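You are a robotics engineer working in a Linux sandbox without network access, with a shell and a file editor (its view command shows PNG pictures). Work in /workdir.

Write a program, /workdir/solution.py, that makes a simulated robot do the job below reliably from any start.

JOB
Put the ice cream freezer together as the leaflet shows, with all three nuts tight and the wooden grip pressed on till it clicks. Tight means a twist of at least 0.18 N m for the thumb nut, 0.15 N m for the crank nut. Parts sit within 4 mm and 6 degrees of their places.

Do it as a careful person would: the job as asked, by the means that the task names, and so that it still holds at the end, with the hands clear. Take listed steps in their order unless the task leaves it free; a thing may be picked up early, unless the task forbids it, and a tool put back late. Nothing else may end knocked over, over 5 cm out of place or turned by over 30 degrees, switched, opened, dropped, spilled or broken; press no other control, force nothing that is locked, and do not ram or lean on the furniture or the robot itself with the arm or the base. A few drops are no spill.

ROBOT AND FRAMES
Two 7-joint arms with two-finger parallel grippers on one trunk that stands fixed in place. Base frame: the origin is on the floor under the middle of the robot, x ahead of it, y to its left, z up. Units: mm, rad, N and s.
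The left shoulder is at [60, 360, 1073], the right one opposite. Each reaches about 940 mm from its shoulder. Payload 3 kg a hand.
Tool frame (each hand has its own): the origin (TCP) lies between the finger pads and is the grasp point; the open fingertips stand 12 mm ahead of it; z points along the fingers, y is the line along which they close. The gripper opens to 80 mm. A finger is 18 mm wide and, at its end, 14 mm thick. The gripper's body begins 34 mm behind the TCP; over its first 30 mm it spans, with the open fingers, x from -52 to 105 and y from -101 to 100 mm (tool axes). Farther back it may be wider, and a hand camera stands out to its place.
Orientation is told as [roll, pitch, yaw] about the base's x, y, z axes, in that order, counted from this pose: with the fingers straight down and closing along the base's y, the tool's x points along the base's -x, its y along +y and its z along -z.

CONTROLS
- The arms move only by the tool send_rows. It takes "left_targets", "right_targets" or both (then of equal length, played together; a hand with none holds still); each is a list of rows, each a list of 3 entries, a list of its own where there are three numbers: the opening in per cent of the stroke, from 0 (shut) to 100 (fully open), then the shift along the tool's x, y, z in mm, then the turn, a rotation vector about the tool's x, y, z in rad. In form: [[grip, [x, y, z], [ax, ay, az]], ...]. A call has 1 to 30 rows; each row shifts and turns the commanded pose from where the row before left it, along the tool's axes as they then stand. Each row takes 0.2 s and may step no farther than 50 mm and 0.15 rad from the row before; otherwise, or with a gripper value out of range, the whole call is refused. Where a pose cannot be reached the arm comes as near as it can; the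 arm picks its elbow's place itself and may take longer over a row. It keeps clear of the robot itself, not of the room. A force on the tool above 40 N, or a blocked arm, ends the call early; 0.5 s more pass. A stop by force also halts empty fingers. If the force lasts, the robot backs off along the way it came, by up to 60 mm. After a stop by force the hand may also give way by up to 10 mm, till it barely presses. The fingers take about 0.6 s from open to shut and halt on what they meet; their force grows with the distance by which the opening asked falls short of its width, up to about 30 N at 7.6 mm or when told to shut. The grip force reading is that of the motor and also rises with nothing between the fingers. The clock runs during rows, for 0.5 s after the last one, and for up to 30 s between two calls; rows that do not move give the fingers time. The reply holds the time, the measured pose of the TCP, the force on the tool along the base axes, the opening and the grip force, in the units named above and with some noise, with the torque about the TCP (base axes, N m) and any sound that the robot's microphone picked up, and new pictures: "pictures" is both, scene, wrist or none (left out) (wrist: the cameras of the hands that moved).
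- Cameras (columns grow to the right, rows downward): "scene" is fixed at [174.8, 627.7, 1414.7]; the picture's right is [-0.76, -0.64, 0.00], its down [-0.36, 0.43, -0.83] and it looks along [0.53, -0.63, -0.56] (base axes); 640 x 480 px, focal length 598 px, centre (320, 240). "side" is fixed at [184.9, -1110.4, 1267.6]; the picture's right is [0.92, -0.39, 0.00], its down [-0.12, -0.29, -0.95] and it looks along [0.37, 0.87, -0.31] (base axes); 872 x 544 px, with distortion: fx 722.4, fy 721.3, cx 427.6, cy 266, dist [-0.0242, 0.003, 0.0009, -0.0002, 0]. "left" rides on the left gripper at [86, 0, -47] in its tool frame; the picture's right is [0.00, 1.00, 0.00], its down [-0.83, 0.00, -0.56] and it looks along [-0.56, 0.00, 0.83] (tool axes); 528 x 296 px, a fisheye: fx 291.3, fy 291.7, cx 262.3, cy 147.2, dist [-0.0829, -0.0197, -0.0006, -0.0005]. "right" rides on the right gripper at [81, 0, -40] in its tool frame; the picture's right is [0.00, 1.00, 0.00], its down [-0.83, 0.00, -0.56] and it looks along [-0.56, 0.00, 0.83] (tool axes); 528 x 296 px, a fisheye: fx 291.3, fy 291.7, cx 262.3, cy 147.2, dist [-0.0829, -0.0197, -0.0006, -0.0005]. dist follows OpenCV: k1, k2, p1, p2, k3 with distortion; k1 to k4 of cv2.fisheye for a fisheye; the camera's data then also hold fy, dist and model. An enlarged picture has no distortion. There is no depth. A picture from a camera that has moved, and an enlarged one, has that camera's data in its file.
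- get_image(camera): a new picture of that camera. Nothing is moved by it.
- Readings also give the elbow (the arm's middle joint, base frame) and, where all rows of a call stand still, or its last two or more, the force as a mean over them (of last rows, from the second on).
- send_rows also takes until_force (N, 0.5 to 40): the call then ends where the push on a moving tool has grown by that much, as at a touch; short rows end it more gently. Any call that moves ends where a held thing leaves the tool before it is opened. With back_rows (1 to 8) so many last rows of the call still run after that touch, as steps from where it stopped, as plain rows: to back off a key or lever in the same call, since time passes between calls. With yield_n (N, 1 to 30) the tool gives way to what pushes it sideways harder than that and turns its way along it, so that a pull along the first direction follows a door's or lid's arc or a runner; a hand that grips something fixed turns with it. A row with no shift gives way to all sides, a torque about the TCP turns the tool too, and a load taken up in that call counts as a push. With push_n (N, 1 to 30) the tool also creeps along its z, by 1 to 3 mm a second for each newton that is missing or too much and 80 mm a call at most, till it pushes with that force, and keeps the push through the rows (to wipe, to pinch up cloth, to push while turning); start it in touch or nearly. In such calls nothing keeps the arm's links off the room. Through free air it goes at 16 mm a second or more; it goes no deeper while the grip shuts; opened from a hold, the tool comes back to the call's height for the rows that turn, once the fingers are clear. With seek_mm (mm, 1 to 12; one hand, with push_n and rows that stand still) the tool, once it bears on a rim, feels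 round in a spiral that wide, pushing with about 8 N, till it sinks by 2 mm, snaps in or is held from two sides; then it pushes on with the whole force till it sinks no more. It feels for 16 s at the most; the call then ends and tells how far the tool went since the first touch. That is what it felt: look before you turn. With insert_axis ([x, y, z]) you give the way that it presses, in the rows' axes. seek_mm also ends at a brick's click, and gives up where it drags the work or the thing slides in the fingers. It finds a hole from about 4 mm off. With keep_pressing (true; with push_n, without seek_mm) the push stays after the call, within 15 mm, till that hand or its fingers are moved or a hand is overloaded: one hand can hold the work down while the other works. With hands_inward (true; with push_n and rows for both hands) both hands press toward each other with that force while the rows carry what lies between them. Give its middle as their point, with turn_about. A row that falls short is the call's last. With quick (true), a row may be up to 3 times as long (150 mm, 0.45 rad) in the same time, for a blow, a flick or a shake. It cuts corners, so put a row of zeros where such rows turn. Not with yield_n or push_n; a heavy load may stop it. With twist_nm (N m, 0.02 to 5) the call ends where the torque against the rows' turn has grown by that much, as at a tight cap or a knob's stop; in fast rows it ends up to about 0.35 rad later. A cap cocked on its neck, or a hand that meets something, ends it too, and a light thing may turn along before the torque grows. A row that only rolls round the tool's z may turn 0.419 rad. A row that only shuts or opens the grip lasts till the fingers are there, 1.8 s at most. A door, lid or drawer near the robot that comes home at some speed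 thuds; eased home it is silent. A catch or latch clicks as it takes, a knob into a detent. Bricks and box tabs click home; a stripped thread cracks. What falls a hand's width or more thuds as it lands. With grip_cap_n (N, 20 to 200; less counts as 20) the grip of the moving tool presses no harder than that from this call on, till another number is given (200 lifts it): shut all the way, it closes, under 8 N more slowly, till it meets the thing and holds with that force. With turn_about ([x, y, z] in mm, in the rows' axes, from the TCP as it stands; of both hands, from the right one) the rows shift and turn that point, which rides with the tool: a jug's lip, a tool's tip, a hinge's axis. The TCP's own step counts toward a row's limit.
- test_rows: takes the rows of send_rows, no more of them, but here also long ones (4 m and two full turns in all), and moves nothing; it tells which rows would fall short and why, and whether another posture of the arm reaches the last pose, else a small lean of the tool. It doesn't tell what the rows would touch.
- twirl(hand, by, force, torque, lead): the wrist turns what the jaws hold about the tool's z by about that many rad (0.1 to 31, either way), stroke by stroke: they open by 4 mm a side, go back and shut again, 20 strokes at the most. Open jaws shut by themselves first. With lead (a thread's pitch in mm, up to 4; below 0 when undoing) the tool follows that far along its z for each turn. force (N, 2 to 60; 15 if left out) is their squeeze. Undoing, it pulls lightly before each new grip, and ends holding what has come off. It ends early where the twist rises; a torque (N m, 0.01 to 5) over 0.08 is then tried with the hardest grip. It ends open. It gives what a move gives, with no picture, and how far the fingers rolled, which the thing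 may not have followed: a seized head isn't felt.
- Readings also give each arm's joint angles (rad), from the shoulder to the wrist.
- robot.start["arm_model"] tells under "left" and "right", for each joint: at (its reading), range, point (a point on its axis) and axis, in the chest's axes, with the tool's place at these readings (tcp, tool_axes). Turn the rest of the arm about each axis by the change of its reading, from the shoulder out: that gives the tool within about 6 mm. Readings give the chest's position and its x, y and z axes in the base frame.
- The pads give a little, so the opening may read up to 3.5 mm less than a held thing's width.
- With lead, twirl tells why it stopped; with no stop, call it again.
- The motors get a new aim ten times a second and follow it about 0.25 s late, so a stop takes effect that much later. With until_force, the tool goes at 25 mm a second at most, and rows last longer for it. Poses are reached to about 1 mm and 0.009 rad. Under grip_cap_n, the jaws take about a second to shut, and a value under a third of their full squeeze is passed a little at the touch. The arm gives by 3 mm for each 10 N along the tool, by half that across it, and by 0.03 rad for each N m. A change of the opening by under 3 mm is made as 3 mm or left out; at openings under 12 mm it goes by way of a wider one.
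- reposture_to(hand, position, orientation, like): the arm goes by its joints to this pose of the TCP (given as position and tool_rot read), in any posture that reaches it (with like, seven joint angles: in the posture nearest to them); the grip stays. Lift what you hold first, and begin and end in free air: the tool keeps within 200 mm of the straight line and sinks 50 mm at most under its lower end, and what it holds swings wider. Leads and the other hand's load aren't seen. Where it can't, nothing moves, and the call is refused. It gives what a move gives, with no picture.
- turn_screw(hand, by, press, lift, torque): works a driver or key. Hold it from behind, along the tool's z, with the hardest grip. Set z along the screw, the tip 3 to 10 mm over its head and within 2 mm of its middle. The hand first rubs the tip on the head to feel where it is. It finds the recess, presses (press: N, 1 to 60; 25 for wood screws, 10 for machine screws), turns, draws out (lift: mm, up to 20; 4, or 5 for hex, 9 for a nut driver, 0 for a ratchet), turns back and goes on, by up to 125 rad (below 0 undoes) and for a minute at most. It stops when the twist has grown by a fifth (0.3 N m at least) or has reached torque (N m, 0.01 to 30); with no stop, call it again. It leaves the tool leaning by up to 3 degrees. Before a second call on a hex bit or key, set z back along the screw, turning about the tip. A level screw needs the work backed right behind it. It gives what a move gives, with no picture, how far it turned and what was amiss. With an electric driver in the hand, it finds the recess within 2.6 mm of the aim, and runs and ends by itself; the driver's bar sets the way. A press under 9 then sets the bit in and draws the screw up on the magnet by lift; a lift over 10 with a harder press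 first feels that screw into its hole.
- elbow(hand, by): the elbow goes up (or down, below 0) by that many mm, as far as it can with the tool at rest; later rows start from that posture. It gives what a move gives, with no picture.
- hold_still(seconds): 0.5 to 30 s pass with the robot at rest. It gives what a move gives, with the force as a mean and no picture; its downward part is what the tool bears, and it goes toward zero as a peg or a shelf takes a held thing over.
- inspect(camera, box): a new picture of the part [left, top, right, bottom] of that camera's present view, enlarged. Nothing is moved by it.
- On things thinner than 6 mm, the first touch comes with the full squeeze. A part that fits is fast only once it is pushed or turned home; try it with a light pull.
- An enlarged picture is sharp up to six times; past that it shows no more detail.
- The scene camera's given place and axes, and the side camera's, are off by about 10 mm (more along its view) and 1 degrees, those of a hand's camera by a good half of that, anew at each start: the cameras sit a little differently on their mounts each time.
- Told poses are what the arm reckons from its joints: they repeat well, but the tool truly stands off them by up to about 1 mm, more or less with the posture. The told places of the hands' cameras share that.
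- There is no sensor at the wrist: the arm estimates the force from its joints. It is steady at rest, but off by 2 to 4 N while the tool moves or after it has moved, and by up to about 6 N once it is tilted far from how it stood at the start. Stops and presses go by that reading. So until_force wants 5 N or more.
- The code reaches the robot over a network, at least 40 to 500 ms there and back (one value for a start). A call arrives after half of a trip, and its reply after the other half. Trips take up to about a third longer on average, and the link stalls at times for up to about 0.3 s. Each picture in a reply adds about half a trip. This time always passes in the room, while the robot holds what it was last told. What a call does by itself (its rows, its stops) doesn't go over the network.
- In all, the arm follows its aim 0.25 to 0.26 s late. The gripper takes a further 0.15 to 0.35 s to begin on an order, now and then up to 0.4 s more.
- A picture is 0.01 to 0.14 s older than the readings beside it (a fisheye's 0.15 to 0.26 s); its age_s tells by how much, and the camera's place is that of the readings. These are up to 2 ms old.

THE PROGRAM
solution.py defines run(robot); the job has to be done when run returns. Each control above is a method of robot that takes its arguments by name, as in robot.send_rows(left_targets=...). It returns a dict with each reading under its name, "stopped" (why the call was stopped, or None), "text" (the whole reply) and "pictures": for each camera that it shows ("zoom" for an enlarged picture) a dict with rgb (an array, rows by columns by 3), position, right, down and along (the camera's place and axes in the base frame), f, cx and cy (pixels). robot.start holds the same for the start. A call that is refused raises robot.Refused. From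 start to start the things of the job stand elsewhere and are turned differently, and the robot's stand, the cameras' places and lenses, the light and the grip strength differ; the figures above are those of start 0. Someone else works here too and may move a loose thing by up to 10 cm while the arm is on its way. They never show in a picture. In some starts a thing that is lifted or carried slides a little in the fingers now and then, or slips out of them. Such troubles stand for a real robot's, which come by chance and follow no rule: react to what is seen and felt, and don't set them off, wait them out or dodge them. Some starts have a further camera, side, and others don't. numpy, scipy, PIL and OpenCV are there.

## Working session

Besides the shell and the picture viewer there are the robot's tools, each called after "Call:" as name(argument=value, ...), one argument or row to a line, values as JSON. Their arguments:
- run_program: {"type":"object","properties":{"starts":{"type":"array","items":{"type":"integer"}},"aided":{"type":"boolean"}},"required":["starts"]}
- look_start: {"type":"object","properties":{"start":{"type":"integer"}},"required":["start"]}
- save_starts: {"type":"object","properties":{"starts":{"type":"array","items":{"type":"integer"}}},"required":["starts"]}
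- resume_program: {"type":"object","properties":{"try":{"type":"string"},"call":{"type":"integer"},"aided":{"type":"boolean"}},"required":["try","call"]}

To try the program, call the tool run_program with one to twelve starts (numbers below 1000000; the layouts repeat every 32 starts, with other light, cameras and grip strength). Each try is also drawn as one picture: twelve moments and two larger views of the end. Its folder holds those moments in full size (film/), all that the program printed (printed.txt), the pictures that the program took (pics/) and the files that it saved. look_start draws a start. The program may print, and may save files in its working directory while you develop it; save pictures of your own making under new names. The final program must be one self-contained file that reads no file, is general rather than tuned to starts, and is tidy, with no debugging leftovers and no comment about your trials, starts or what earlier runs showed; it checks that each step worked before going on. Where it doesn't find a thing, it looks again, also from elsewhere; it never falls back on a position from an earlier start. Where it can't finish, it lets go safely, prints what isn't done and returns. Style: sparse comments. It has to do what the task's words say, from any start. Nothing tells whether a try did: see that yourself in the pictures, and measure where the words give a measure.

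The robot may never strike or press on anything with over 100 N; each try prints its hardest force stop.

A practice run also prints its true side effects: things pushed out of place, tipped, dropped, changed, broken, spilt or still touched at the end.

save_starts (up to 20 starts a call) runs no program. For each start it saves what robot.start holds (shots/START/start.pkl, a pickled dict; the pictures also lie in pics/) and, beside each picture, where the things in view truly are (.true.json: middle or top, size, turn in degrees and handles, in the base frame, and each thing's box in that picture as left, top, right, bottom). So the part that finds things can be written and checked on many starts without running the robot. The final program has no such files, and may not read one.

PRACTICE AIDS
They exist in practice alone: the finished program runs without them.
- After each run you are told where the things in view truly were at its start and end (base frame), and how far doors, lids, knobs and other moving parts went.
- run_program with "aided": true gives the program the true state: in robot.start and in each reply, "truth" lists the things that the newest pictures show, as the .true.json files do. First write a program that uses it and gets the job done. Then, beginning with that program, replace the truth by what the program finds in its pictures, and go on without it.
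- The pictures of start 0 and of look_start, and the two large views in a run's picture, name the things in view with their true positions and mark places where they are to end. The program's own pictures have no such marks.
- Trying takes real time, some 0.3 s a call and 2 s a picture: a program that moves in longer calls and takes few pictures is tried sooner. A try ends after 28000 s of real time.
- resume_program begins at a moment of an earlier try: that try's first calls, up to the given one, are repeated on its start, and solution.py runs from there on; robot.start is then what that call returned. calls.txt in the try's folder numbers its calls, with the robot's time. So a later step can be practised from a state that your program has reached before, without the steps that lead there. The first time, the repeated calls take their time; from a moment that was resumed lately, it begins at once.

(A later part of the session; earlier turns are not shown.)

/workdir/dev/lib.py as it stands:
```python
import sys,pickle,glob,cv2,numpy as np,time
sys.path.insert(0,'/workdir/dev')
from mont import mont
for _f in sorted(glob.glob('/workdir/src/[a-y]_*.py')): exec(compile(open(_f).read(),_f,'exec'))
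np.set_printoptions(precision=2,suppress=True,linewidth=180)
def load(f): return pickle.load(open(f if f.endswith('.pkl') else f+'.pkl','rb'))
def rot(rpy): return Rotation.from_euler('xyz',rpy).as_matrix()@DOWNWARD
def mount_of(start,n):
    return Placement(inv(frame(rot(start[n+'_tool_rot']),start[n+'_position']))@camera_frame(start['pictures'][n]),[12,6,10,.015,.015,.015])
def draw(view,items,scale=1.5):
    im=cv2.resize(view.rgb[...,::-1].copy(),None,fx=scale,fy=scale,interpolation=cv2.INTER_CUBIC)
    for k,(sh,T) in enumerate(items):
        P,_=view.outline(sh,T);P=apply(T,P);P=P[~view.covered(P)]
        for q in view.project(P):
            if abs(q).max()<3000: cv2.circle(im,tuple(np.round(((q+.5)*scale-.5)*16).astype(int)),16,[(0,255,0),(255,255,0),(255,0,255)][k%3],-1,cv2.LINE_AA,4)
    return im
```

```bash
cd /workdir/dev; export OMP_NUM_THREADS=1 OPENBLAS_NUM_THREADS=1; rm -rf /tmp/snap; nohup nice -n 19 python3 fake.py 100 150 1 drop > /tmp/drop1.txt 2>&1 &
```

```text
(no output)
```

Call:
run_program(
  starts=[32,33,35,36,37,40,42,43,45,19,21,27],
)

```text
start 32: the program ran to its end; ended at 1501 s after 603 calls; force stops 0; side effects: none; picture: runs/030_start32/film.png
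truly, at the start (base frame, mm): freezer tub middle [783.0, 31.0, 820.0], turned -91.0 degrees; cream can middle [790.0, 232.0, 799.0], turned -93.0 degrees; dasher middle [628.0, 168.0, 831.0], turned -90.0 degrees; can lid middle [793.0, 349.0, 754.0], turned -67.0 degrees; bridge middle [799.0, -265.0, 761.0], turned -90.0 degrees; crank arm middle [748.0, -231.0, 759.0], turned -89.0 degrees; thumb nut middle [616.0, -165.0, 748.0], turned 25.0 degrees; thumb nut middle [580.0, -217.0, 748.0], turned -18.0 degrees; crank nut middle [610.0, -341.0, 748.0], turned 4.0 degrees; wooden grip middle [682.0, -305.0, 762.0], turned -26.0 degrees
truly, at the end (base frame, mm): freezer tub middle [693.0, -5.0, 820.0], turned -77.0 degrees; cream can middle [694.0, -5.0, 819.0], turned -111.0 degrees; dasher middle [695.0, -5.0, 855.0], turned -55.0 degrees; can lid middle [694.0, -5.0, 884.0], turned -68.0 degrees; bridge middle [693.0, -6.0, 896.0], turned -77.0 degrees; crank arm middle [664.0, -32.0, 937.0], turned -138.0 degrees; thumb nut middle [670.0, 94.0, 890.0], turned 64.0 degrees; thumb nut middle [716.0, -104.0, 890.0], turned -36.0 degrees; crank nut middle [693.0, -5.0, 939.0], turned 176.0 degrees; wooden grip middle [633.0, -59.0, 951.0], turned -1.0 degrees

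start 33: the program ran to its end; ended at 1565 s after 682 calls; force stops 0; side effects: none; picture: runs/030_start33/film.png
truly, at the start (base frame, mm): freezer tub middle [797.0, 20.0, 820.0], turned -96.0 degrees; cream can middle [821.0, 234.0, 799.0], turned -83.0 degrees; dasher middle [709.0, 221.0, 831.0], turned -83.0 degrees; can lid middle [822.0, 373.0, 754.0], turned -94.0 degrees; bridge middle [818.0, -289.0, 761.0], turned -82.0 degrees; crank arm middle [720.0, -238.0, 759.0], turned -78.0 degrees; thumb nut middle [597.0, -130.0, 748.0], turned -18.0 degrees; thumb nut middle [662.0, -159.0, 748.0], turned -26.0 degrees; crank nut middle [615.0, -288.0, 748.0], turned 2.0 degrees; wooden grip middle [749.0, -322.0, 762.0], turned -2.0 degrees
truly, at the end (base frame, mm): freezer tub middle [640.0, 21.0, 820.0], turned -83.0 degrees; cream can middle [642.0, 21.0, 819.0], turned -121.0 degrees; dasher middle [643.0, 20.0, 854.0], turned -149.0 degrees; can lid middle [641.0, 21.0, 884.0], turned -82.0 degrees; bridge middle [641.0, 21.0, 896.0], turned 97.0 degrees; crank arm middle [610.0, -3.0, 937.0], turned -143.0 degrees; thumb nut middle [627.0, 122.0, 890.0], turned -60.0 degrees; thumb nut middle [654.0, -80.0, 890.0], turned 23.0 degrees; crank nut middle [641.0, 21.0, 938.0], turned 172.0 degrees; wooden grip middle [749.0, -322.0, 762.0], turned -2.0 degrees
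While mounting the lid: the lid slipped out of the fingers.
While tightening the crank nut: stopped in row 15 (left hand): the held thing left the tool; the commanded pose is now the measured one.
While tightening the crank nut: the crank arm is not where it was expected.
While tightening the crank nut: the crank arm is not where it was expected.
While tightening the crank nut: the crank arm is not where it was expected.
While tightening the crank nut: the crank arm is not where it was expected.
While tightening the crank nut: the crank arm is not where it was expected.
Not done: tightening the crank nut, mounting the wooden grip, pressing the wooden grip on, setting the crank as shown

start 35: the program ran to its end; ended at 328 s after 142 calls; force stops 0; side effects: none; picture: runs/030_start35/film.png
truly, at the start (base frame, mm): freezer tub middle [816.0, 35.0, 820.0], turned -95.0 degrees; cream can middle [842.0, 259.0, 799.0], turned -96.0 degrees; dasher middle [631.0, 144.0, 831.0], turned -51.0 degrees; can lid middle [807.0, 396.0, 754.0], turned -112.0 degrees; bridge middle [856.0, -276.0, 761.0], turned -79.0 degrees; crank arm middle [770.0, -254.0, 759.0], turned -115.0 degrees; thumb nut middle [640.0, -146.0, 748.0], turned 27.0 degrees; thumb nut middle [575.0, -121.0, 748.0], turned -10.0 degrees; crank nut middle [650.0, -223.0, 748.0], turned 37.0 degrees; wooden grip middle [643.0, -290.0, 762.0], turned -12.0 degrees
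truly, at the end (base frame, mm): freezer tub middle [816.0, 35.0, 820.0], turned -95.0 degrees; cream can middle [842.0, 259.0, 799.0], turned -96.0 degrees; dasher middle [624.0, 210.0, 831.0], turned -21.0 degrees; can lid middle [807.0, 396.0, 754.0], turned -112.0 degrees; bridge middle [913.0, -252.0, 761.0], turned -87.0 degrees; crank arm middle [770.0, -254.0, 759.0], turned -115.0 degrees; thumb nut middle [640.0, -146.0, 748.0], turned 27.0 degrees; thumb nut middle [575.0, -121.0, 748.0], turned -10.0 degrees; crank nut middle [650.0, -223.0, 748.0], turned 37.0 degrees; wooden grip middle [643.0, -290.0, 762.0], turned -12.0 degrees
While drawing the tub within reach: the bridge is not where it was expected.
While drawing the tub within reach: the left hand falls short of its aim.
While drawing the tub within reach: the left hand falls short of its aim.
While drawing the tub within reach: the left hand falls short of its aim.
While drawing the tub within reach: the left hand falls short of its aim.
While drawing the tub within reach: the left hand falls short of its aim.
Not done: drawing the tub within reach, mounting the can, mounting the dasher, mounting the lid, mounting the bridge, mounting the thumb nut, tightening the thumb nut, mounting the thumb nut, tightening the thumb nut, mounting the crank arm, mounting the crank nut, tightening the crank nut, mounting the wooden grip, pressing the wooden grip on, setting the crank as shown

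start 36: the program ran to its end; ended at 1493 s after 687 calls; force stops 0; side effects: none; picture: runs/030_start36/film.png
truly, at the start (base frame, mm): freezer tub middle [744.0, 31.0, 820.0], turned -85.0 degrees; cream can middle [886.0, 270.0, 799.0], turned -84.0 degrees; dasher middle [683.0, 218.0, 831.0], turned -78.0 degrees; can lid middle [720.0, 369.0, 754.0], turned -99.0 degrees; bridge middle [857.0, -296.0, 761.0], turned -116.0 degrees; crank arm middle [698.0, -224.0, 759.0], turned -106.0 degrees; thumb nut middle [674.0, -126.0, 748.0], turned -11.0 degrees; thumb nut middle [616.0, -171.0, 748.0], turned -21.0 degrees; crank nut middle [614.0, -324.0, 748.0], turned 29.0 degrees; wooden grip middle [737.0, -317.0, 762.0], turned 14.0 degrees
truly, at the end (base frame, mm): freezer tub middle [660.0, 29.0, 820.0], turned -78.0 degrees; cream can middle [661.0, 29.0, 819.0], turned -11.0 degrees; dasher middle [661.0, 30.0, 854.0], turned -146.0 degrees; can lid middle [661.0, 30.0, 884.0], turned -131.0 degrees; bridge middle [660.0, 29.0, 896.0], turned -78.0 degrees; crank arm middle [630.0, 3.0, 937.0], turned -140.0 degrees; thumb nut middle [681.0, -71.0, 890.0], turned 2.0 degrees; thumb nut middle [638.0, 129.0, 890.0], turned -93.0 degrees; crank nut middle [660.0, 29.0, 939.0], turned -140.0 degrees; wooden grip middle [599.0, -23.0, 951.0], turned 42.0 degrees
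While mounting the bridge: the bridge slipped out of the fingers.

start 37: the program ran to its end; ended at 273 s after 141 calls; force stops 0; side effects: none; picture: runs/030_start37/film.png
truly, at the start (base frame, mm): freezer tub middle [781.0, 19.0, 820.0], turned -101.0 degrees; cream can middle [857.0, 270.0, 799.0], turned -102.0 degrees; dasher middle [614.0, 174.0, 831.0], turned -98.0 degrees; can lid middle [842.0, 410.0, 754.0], turned -98.0 degrees; bridge middle [849.0, -250.0, 761.0], turned -97.0 degrees; crank arm middle [715.0, -189.0, 759.0], turned -106.0 degrees; thumb nut middle [605.0, -177.0, 748.0], turned -31.0 degrees; thumb nut middle [676.0, -302.0, 748.0], turned 30.0 degrees; crank nut middle [574.0, -271.0, 748.0], turned -15.0 degrees; wooden grip middle [630.0, -356.0, 762.0], turned -14.0 degrees
truly, at the end (base frame, mm): freezer tub middle [781.0, 19.0, 820.0], turned -101.0 degrees; cream can middle [857.0, 270.0, 799.0], turned -102.0 degrees; dasher middle [614.0, 174.0, 831.0], turned -98.0 degrees; can lid middle [842.0, 410.0, 754.0], turned -98.0 degrees; bridge middle [849.0, -250.0, 761.0], turned -97.0 degrees; crank arm middle [730.0, -226.0, 759.0], turned -46.0 degrees; thumb nut middle [610.0, -192.0, 748.0], turned -57.0 degrees; thumb nut middle [676.0, -302.0, 748.0], turned 30.0 degrees; crank nut middle [574.0, -271.0, 748.0], turned -15.0 degrees; wooden grip middle [630.0, -356.0, 762.0], turned -14.0 degrees
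While drawing the tub within reach: the thumb nut slipped out of the fingers.
While drawing the tub within reach: the left hand falls short of its aim.
While drawing the tub within reach: the left hand falls short of its aim.
While drawing the tub within reach: the left hand falls short of its aim.
While drawing the tub within reach: the left hand falls short of its aim.
While drawing the tub within reach: the left hand falls short of its aim.
Not done: drawing the tub within reach, mounting the can, mounting the dasher, mounting the lid, mounting the bridge, mounting the thumb nut, tightening the thumb nut, mounting the thumb nut, tightening the thumb nut, mounting the crank arm, mounting the crank nut, tightening the crank nut, mounting the wooden grip, pressing the wooden grip on, setting the crank as shown

start 40: the program ran to its end; ended at 872 s after 465 calls; force stops 0; side effects: none; picture: runs/030_start40/film.png
truly, at the start (base frame, mm): freezer tub middle [787.0, 17.0, 820.0], turned -102.0 degrees; cream can middle [851.0, 235.0, 799.0], turned -101.0 degrees; dasher middle [618.0, 235.0, 831.0], turned -79.0 degrees; can lid middle [818.0, 403.0, 754.0], turned -70.0 degrees; bridge middle [944.0, -265.0, 761.0], turned -53.0 degrees; crank arm middle [694.0, -192.0, 759.0], turned -116.0 degrees; thumb nut middle [581.0, -85.0, 748.0], turned -5.0 degrees; thumb nut middle [577.0, -206.0, 748.0], turned 34.0 degrees; crank nut middle [701.0, -290.0, 748.0], turned -1.0 degrees; wooden grip middle [635.0, -283.0, 762.0], turned -23.0 degrees
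truly, at the end (base frame, mm): freezer tub middle [691.0, 11.0, 820.0], turned -85.0 degrees; cream can middle [690.0, 10.0, 819.0], turned -98.0 degrees; dasher middle [690.0, 11.0, 854.0], turned -55.0 degrees; can lid middle [690.0, 10.0, 884.0], turned -110.0 degrees; bridge middle [691.0, 11.0, 896.0], turned -85.0 degrees; crank arm middle [685.0, -407.0, 759.0], turned -116.0 degrees; thumb nut middle [569.0, -172.0, 748.0], turned 2.0 degrees; thumb nut middle [699.0, -91.0, 890.0], turned -9.0 degrees; crank nut middle [701.0, -290.0, 748.0], turned -1.0 degrees; wooden grip middle [635.0, -283.0, 762.0], turned -23.0 degrees
While drawing the tub within reach: the thumb nut is not where it was expected.
While mounting the thumb nut: the left hand falls short of its aim.
While mounting the thumb nut: the left hand falls short of its aim.
While mounting the thumb nut: the left hand falls short of its aim.
While mounting the thumb nut: the left hand falls short of its aim.
While mounting the thumb nut: the left hand falls short of its aim.
While mounting the thumb nut: the left hand falls short of its aim.
Not done: mounting the thumb nut, tightening the thumb nut, mounting the crank arm, mounting the crank nut, tightening the crank nut, mounting the wooden grip, pressing the wooden grip on, setting the crank as shown

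start 42: the program ran to its end; ended at 261 s after 109 calls; force stops 0; side effects: none; picture: runs/030_start42/film.png
truly, at the start (base frame, mm): freezer tub middle [762.0, 16.0, 820.0], turned -78.0 degrees; cream can middle [856.0, 269.0, 799.0], turned -93.0 degrees; dasher middle [713.0, 217.0, 831.0], turned -81.0 degrees; can lid middle [663.0, 339.0, 754.0], turned -79.0 degrees; bridge middle [870.0, -277.0, 761.0], turned -89.0 degrees; crank arm middle [778.0, -224.0, 759.0], turned -73.0 degrees; thumb nut middle [718.0, -210.0, 748.0], turned 13.0 degrees; thumb nut middle [638.0, -244.0, 748.0], turned -36.0 degrees; crank nut middle [673.0, -319.0, 748.0], turned 5.0 degrees; wooden grip middle [610.0, -353.0, 762.0], turned 28.0 degrees
truly, at the end (base frame, mm): freezer tub middle [762.0, 16.0, 820.0], turned -78.0 degrees; cream can middle [856.0, 269.0, 799.0], turned -93.0 degrees; dasher middle [713.0, 217.0, 831.0], turned -81.0 degrees; can lid middle [663.0, 339.0, 754.0], turned -79.0 degrees; bridge middle [938.0, -320.0, 761.0], turned -88.0 degrees; crank arm middle [778.0, -224.0, 759.0], turned -73.0 degrees; thumb nut middle [718.0, -210.0, 748.0], turned 13.0 degrees; thumb nut middle [638.0, -244.0, 748.0], turned -36.0 degrees; crank nut middle [673.0, -319.0, 748.0], turned 5.0 degrees; wooden grip middle [610.0, -353.0, 762.0], turned 28.0 degrees
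While drawing the tub within reach: the bridge is not where it was expected.
While drawing the tub within reach: the left hand falls short of its aim.
While drawing the tub within reach: the left hand falls short of its aim.
While drawing the tub within reach: the left hand falls short of its aim.
While drawing the tub within reach: the left hand falls short of its aim.
While drawing the tub within reach: the left hand falls short of its aim.
Not done: drawing the tub within reach, mounting the can, mounting the dasher, mounting the lid, mounting the bridge, mounting the thumb nut, tightening the thumb nut, mounting the thumb nut, tightening the thumb nut, mounting the crank arm, mounting the crank nut, tightening the crank nut, mounting the wooden grip, pressing the wooden grip on, setting the crank as shown

start 43: the program ran to its end; ended at 1871 s after 928 calls; force stops 0; side effects: none; picture: runs/030_start43/film.png
truly, at the start (base frame, mm): freezer tub middle [825.0, 23.0, 820.0], turned -72.0 degrees; cream can middle [860.0, 269.0, 799.0], turned -82.0 degrees; dasher middle [642.0, 105.0, 831.0], turned -112.0 degrees; can lid middle [673.0, 346.0, 754.0], turned -98.0 degrees; bridge middle [843.0, -250.0, 761.0], turned -86.0 degrees; crank arm middle [712.0, -219.0, 759.0], turned -84.0 degrees; thumb nut middle [578.0, -165.0, 748.0], turned -29.0 degrees; thumb nut middle [653.0, -224.0, 748.0], turned 8.0 degrees; crank nut middle [622.0, -286.0, 748.0], turned -35.0 degrees; wooden grip middle [776.0, -380.0, 762.0], turned -32.0 degrees
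truly, at the end (base frame, mm): freezer tub middle [670.0, -30.0, 820.0], turned -73.0 degrees; cream can middle [671.0, -30.0, 819.0], turned -64.0 degrees; dasher middle [672.0, -30.0, 855.0], turned -150.0 degrees; can lid middle [670.0, -30.0, 884.0], turned -80.0 degrees; bridge middle [669.0, -30.0, 896.0], turned -73.0 degrees; crank arm middle [639.0, -54.0, 937.0], turned -141.0 degrees; thumb nut middle [640.0, 68.0, 890.0], turned -45.0 degrees; thumb nut middle [700.0, -127.0, 890.0], turned 21.0 degrees; crank nut middle [669.0, -30.0, 939.0], turned 108.0 degrees; wooden grip middle [776.0, -380.0, 762.0], turned -32.0 degrees
While drawing the tub within reach: the bridge is not where it was expected.
While drawing the tub within reach: the right hand falls short of its aim.
While drawing the tub within reach: the right hand falls short of its aim.
While drawing the tub within reach: the right hand falls short of its aim.
While drawing the tub within reach: the right hand falls short of its aim.
While mounting the thumb nut: the thumb nut does not go on.
While mounting the thumb nut: the left hand falls short of its aim.
While tightening the crank nut: the fingers missed the crank nut.
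While tightening the crank nut: stopped in row 15 (left hand): the held thing left the tool; the commanded pose is now the measured one.
While tightening the crank nut: stopped in row 24 (left hand): the arm was blocked (forearm on something outside); the commanded pose is now the measured one.
While tightening the crank nut: stopped in row 4 (left hand): the arm was blocked (forearm on something outside); the commanded pose is now the measured one.
While tightening the crank nut: stopped in row 5 (left hand): the arm was blocked (forearm on something outside); the commanded pose is now the measured one.
While tightening the crank nut: stopped in row 4 (left hand): the arm was blocked (forearm on something outside); the commanded pose is now the measured one.
Not done: tightening the crank nut, mounting the wooden grip, pressing the wooden grip on, setting the crank as shown

start 45: the program ran to its end; ended at 1447 s after 704 calls; force stops 0; side effects: none; picture: runs/030_start45/film.png
truly, at the start (base frame, mm): freezer tub middle [771.0, 14.0, 820.0], turned -97.0 degrees; cream can middle [782.0, 227.0, 799.0], turned -85.0 degrees; dasher middle [626.0, 199.0, 831.0], turned -83.0 degrees; can lid middle [818.0, 351.0, 754.0], turned -96.0 degrees; bridge middle [870.0, -286.0, 761.0], turned -73.0 degrees; crank arm middle [728.0, -197.0, 759.0], turned -78.0 degrees; thumb nut middle [598.0, -79.0, 748.0], turned -4.0 degrees; thumb nut middle [617.0, -247.0, 748.0], turned -24.0 degrees; crank nut middle [697.0, -285.0, 748.0], turned -12.0 degrees; wooden grip middle [780.0, -363.0, 762.0], turned 26.0 degrees
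truly, at the end (base frame, mm): freezer tub middle [672.0, 14.0, 820.0], turned -78.0 degrees; cream can middle [673.0, 14.0, 819.0], turned -56.0 degrees; dasher middle [672.0, 16.0, 854.0], turned -33.0 degrees; can lid middle [672.0, 15.0, 884.0], turned -129.0 degrees; bridge middle [672.0, 15.0, 896.0], turned -78.0 degrees; crank arm middle [655.0, -19.0, 937.0], turned -116.0 degrees; thumb nut middle [651.0, 114.0, 890.0], turned 65.0 degrees; thumb nut middle [692.0, -85.0, 890.0], turned -16.0 degrees; crank nut middle [672.0, 16.0, 938.0], turned 135.0 degrees; wooden grip middle [780.0, -363.0, 762.0], turned 26.0 degrees
While tightening the crank nut: stopped in row 15 (left hand): the held thing left the tool; the commanded pose is now the measured one.
While tightening the crank nut: the tub is nowhere to be seen.
While tightening the crank nut: the crank arm is not where it was expected.
While tightening the crank nut: the crank arm is not where it was expected.
While tightening the crank nut: the crank arm is not where it was expected.
While tightening the crank nut: the crank arm is not where it was expected.
Not done: tightening the crank nut, mounting the wooden grip, pressing the wooden grip on, setting the crank as shown

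start 19: the program ran to its end; ended at 1977 s after 788 calls; force stops 0; side effects: none; picture: runs/030_start19/film.png
truly, at the start (base frame, mm): freezer tub middle [757.0, 21.0, 820.0], turned -102.0 degrees; cream can middle [844.0, 277.0, 799.0], turned -79.0 degrees; dasher middle [697.0, 254.0, 831.0], turned -104.0 degrees; can lid middle [677.0, 373.0, 754.0], turned -71.0 degrees; bridge middle [940.0, -268.0, 761.0], turned -64.0 degrees; crank arm middle [723.0, -246.0, 759.0], turned -103.0 degrees; thumb nut middle [677.0, -146.0, 748.0], turned -37.0 degrees; thumb nut middle [653.0, -203.0, 748.0], turned 19.0 degrees; crank nut middle [616.0, -326.0, 748.0], turned -5.0 degrees; wooden grip middle [596.0, -260.0, 762.0], turned 10.0 degrees
truly, at the end (base frame, mm): freezer tub middle [580.0, 33.0, 820.0], turned -86.0 degrees; cream can middle [581.0, 32.0, 819.0], turned -55.0 degrees; dasher middle [582.0, 32.0, 854.0], turned -135.0 degrees; can lid middle [580.0, 32.0, 884.0], turned -97.0 degrees; bridge middle [580.0, 32.0, 896.0], turned -86.0 degrees; crank arm middle [558.0, 1.0, 937.0], turned -126.0 degrees; thumb nut middle [588.0, -69.0, 890.0], turned -87.0 degrees; thumb nut middle [572.0, 134.0, 890.0], turned -60.0 degrees; crank nut middle [581.0, 32.0, 938.0], turned 158.0 degrees; wooden grip middle [596.0, -260.0, 762.0], turned 10.0 degrees
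While mounting the can: the can slipped out of the fingers.
While tightening the crank nut: stopped in row 15 (left hand): the held thing left the tool; the commanded pose is now the measured one.
While tightening the crank nut: stopped in row 15 (left hand): the held thing left the tool; the commanded pose is now the measured one.
While tightening the crank nut: stopped in row 15 (left hand): the held thing left the tool; the commanded pose is now the measured one.
While tightening the crank nut: the tub is nowhere to be seen.
While tightening the crank nut: stopped in row 8 (left hand): the held thing left the tool; the commanded pose is now the measured one.
While tightening the crank nut: the tub is nowhere to be seen.
Not done: tightening the crank nut, mounting the wooden grip, pressing the wooden grip on, setting the crank as shown

start 21: the program ran to its end; ended at 1783 s after 829 calls; force stops 0; side effects: none; picture: runs/030_start21/film.png
truly, at the start (base frame, mm): freezer tub middle [762.0, -1.0, 820.0], turned -93.0 degrees; cream can middle [843.0, 211.0, 799.0], turned -101.0 degrees; dasher middle [667.0, 208.0, 831.0], turned -71.0 degrees; can lid middle [730.0, 383.0, 754.0], turned -94.0 degrees; bridge middle [827.0, -290.0, 761.0], turned -90.0 degrees; crank arm middle [753.0, -242.0, 759.0], turned -58.0 degrees; thumb nut middle [612.0, -51.0, 748.0], turned -16.0 degrees; thumb nut middle [676.0, -267.0, 748.0], turned -19.0 degrees; crank nut middle [601.0, -175.0, 748.0], turned -5.0 degrees; wooden grip middle [679.0, -213.0, 762.0], turned 38.0 degrees
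truly, at the end (base frame, mm): freezer tub middle [633.0, -5.0, 820.0], turned -74.0 degrees; cream can middle [634.0, -4.0, 819.0], turned -80.0 degrees; dasher middle [634.0, -4.0, 854.0], turned -33.0 degrees; can lid middle [633.0, -4.0, 884.0], turned -92.0 degrees; bridge middle [633.0, -4.0, 896.0], turned -74.0 degrees; crank arm middle [618.0, -40.0, 937.0], turned -114.0 degrees; thumb nut middle [661.0, -103.0, 890.0], turned -55.0 degrees; thumb nut middle [605.0, 93.0, 890.0], turned -108.0 degrees; crank nut middle [633.0, -4.0, 938.0], turned -172.0 degrees; wooden grip middle [679.0, -213.0, 762.0], turned 38.0 degrees
While drawing the tub within reach: the thumb nut slipped out of the fingers.
While mounting the bridge: the bridge slipped out of the fingers.
While mounting the bridge: the bridge slipped out of the fingers.
While mounting the bridge: the bridge slipped out of the fingers.
While tightening the crank nut: stopped in row 14 (left hand): the held thing left the tool; the commanded pose is now the measured one.
While tightening the crank nut: stopped in row 11 (left hand): the held thing left the tool; the commanded pose is now the measured one.
While tightening the crank nut: stopped in row 16 (left hand): the held thing left the tool; the commanded pose is now the measured one.
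While tightening the crank nut: the tub is nowhere to be seen.
While tightening the crank nut: the tub is nowhere to be seen.
While tightening the crank nut: the tub is nowhere to be seen.
Not done: tightening the crank nut, mounting the wooden grip, pressing the wooden grip on, setting the crank as shown

start 27: the program ran to its end; ended at 1089 s after 553 calls; force stops 0; side effects: none; picture: runs/030_start27/film.png
truly, at the start (base frame, mm): freezer tub middle [797.0, 35.0, 820.0], turned -89.0 degrees; cream can middle [831.0, 244.0, 799.0], turned -82.0 degrees; dasher middle [647.0, 115.0, 831.0], turned -82.0 degrees; can lid middle [846.0, 379.0, 754.0], turned -95.0 degrees; bridge middle [926.0, -240.0, 761.0], turned -92.0 degrees; crank arm middle [808.0, -165.0, 759.0], turned -88.0 degrees; thumb nut middle [700.0, -166.0, 748.0], turned 20.0 degrees; thumb nut middle [647.0, -104.0, 748.0], turned -37.0 degrees; crank nut middle [710.0, -220.0, 748.0], turned -4.0 degrees; wooden grip middle [626.0, -359.0, 762.0], turned 3.0 degrees
truly, at the end (base frame, mm): freezer tub middle [680.0, 19.0, 820.0], turned -72.0 degrees; cream can middle [679.0, 19.0, 819.0], turned -91.0 degrees; dasher middle [679.0, 18.0, 854.0], turned -132.0 degrees; can lid middle [843.0, 377.0, 754.0], turned -90.0 degrees; bridge middle [882.0, -240.0, 755.0], turned -91.0 degrees; crank arm middle [775.0, -272.0, 759.0], turned -117.0 degrees; thumb nut middle [641.0, -256.0, 748.0], turned 30.0 degrees; thumb nut middle [626.0, -165.0, 748.0], turned -37.0 degrees; crank nut middle [710.0, -220.0, 748.0], turned -4.0 degrees; wooden grip middle [626.0, -359.0, 762.0], turned 3.0 degrees
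While drawing the tub within reach: the bridge slipped out of the fingers.
While drawing the tub within reach: the right hand falls short of its aim.
While drawing the tub within reach: the right hand falls short of its aim.
While mounting the dasher: the can is not where it was expected.
While mounting the lid: the can is not where it was expected.
While mounting the lid: the can is not where it was expected.
While mounting the lid: the can is not where it was expected.
While mounting the lid: the can is not where it was expected.
While mounting the lid: the can is not where it was expected.
While mounting the lid: the can is not where it was expected.
Not done: mounting the lid, mounting the bridge, mounting the thumb nut, tightening the thumb nut, mounting the thumb nut, tightening the thumb nut, mounting the crank arm, mounting the crank nut, tightening the crank nut, mounting the wooden grip, pressing the wooden grip on, setting the crank as shown
```

```bash
cd /workdir/runs; cat /tmp/drop1.txt | wc -l; for s in 35 37; do echo == $s; grep -v "fit[0-9]" 030_start$s/log.txt | sed -n '14,32p' | cut -c1-420; done
```

```text
47
== 35
65 c29 ===== drawing the tub within reach 20:46:43 54
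108 c34 take left dasher [630.2 144.3 740.0 y-50.6 l0.0] tool [630.2 144.2 892.0 y-65.6 l0.0]
132 c45   feel free [630.7 144.4 892.3 y-65.5 l0.3] off [0.65 1.11 0.1 ] F [ 0.1 -0.5  0.8] o 27.4
134 c47   held 11.2 [-0.1  0.   0.7] [0.6 -0.2 0.4 y-0.2 l0.3]
138 c49   feel TOUCH [625.4 209.8 892.0 y-35.6 l0.3] off [ 0.27 -0.11  6.4 ] F [-0.3  0.6  0.6] o 11.2
141 c51 set down [625.0 210.0 740.0 y-20.6 l0.0]
155 c58 take right bridge [856.6 -277.2 740.0 y100.5 l0.0] tool [855.2 -277.9 790.8 y25.5 l15.0]
171 c64 !!! While drawing the tub within reach: the bridge is not where it was expected.
187 c72 search bridge LOST 0.98
202 c76 search bridge [913.9 -253.5 740.0 y93.2 l0.0] 0.98
225 c81    TEXT ['left hand out of reach, approached as far as the arm can: row 18 (row 18: the arm is stretched; short by 26.0 mm and 0.0 rad)']
228 c83    TEXT ['left hand out of reach, approached as far as the arm can: row 2 (row 2: the arm is stretched; short by 14.0 mm and 0.0 rad)']
229 c84    TEXT ['left hand out of reach, approached as far as the arm can: row 1 (row 1: the arm is stretched; short by 7.0 mm and 0.0 rad)']
230 c85    TEXT ['left hand out of reach, approached as far as the arm can: row 1 (row 1: the arm is stretched; short by 8.0 mm and 0.0 rad)']
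230 c85 !!! While drawing the tub within reach: the left hand falls short of its aim.
232 c87    TEXT ['left hand out of reach, approached as far as the arm can: row 2 (row 2: the arm is stretched; short by 40.0 mm and 0.0 rad)']
233 c88    TEXT ['left hand out of reach, approached as far as the arm can: row 1 (row 1: the arm is stretched; short by 7.0 mm and 0.0 rad)']
234 c89    TEXT ['left hand out of reach, approached as far as the arm can: row 1 (row 1: the arm is stretched; short by 18.0 mm and 0.0 rad)']
235 c90    TEXT ['left hand out of reach, approached as far as the arm can: row 1 (row 1: the arm is stretched; short by 17.0 mm and 0.0 rad)']
== 37
58 c29 ===== drawing the tub within reach 20:47:18 54
99 c33 take right crank arm [728.0 -153.1 740.0 y-106.2 l0.0] tool [705.6 -229.9 773.0 y58.8 l0.0]
120 c41   feel free [703.8 -229.1 772.2 y59.6 l0.3] off [-0.21 -0.37 -0.42] F [ 0.4 -0.7  1.3] o 23.8
123 c44   held 7.0 [0.3 0.7 1.5] [-0.5 -0.1 0.2 y0.1 l0.3]
128 c46   feel TOUCH [759.8 -255.3 772.3 y118.7 l0.4] off [0.58 0.35 5.12] F [0.6 1.  0.3] o 7.0
131 c48 set down [703.7 -197.6 740.0 y-46.2 l0.0]
140 c52 take right thumb nut [607.0 -178.9 740.0 y0.0 l0.0] tool [607.0 -178.9 755.0 y60.0 l0.0]
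161 c62   feel free [605.1 -177.0 753.8 y59.8 l0.5] off [ 0.16  0.25 -0.67] F [0.5 1.6 0.9] o 41.5
164 c64   held 25.2 [ 0.3 -0.2  0.3] [0.2 0.2 -0.1 y0.2 l0.4]
166 c65    STOP stopped in row 8 (right hand): the held thing left the tool; the commanded pose is now the measured one
166 c65 !!! While drawing the tub within reach: the thumb nut slipped out of the fingers.
178 c73 search thumb nut [1102.3 463.1 752.9 y-66.9 l90.0] 0.94
190 c77    TEXT ['left hand out of reach, approached as far as the arm can: row 7 (row 7: the arm is stretched; short by 31.0 mm and 0.017 rad)']
191 c78    TEXT ['left hand out of reach, approached as far as the arm can: row 2 (row 2: the arm is stretched; short by 16.0 mm and 0.0 rad)']
192 c79    TEXT ['left hand out of reach, approached as far as the arm can: row 2 (row 2: the arm is stretched; short by 19.0 mm and 0.017 rad)']
193 c80    TEXT ['left hand out of reach, approached as far as the arm can: row 1 (row 1: the arm is stretched; short by 4.0 mm and 0.0 rad)']
193 c80 !!! While drawing the tub within reach: the left hand falls short of its aim.
208 c91    TEXT ['left hand out of reach, approached as far as the arm can: row 7 (row 7: the arm is stretched; short by 30.0 mm and 0.017 rad)']
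209 c92    TEXT ['left hand out of reach, approached as far as the arm can: row 2 (row 2: the arm is stretched; short by 17.0 mm and 0.017 rad)']
```

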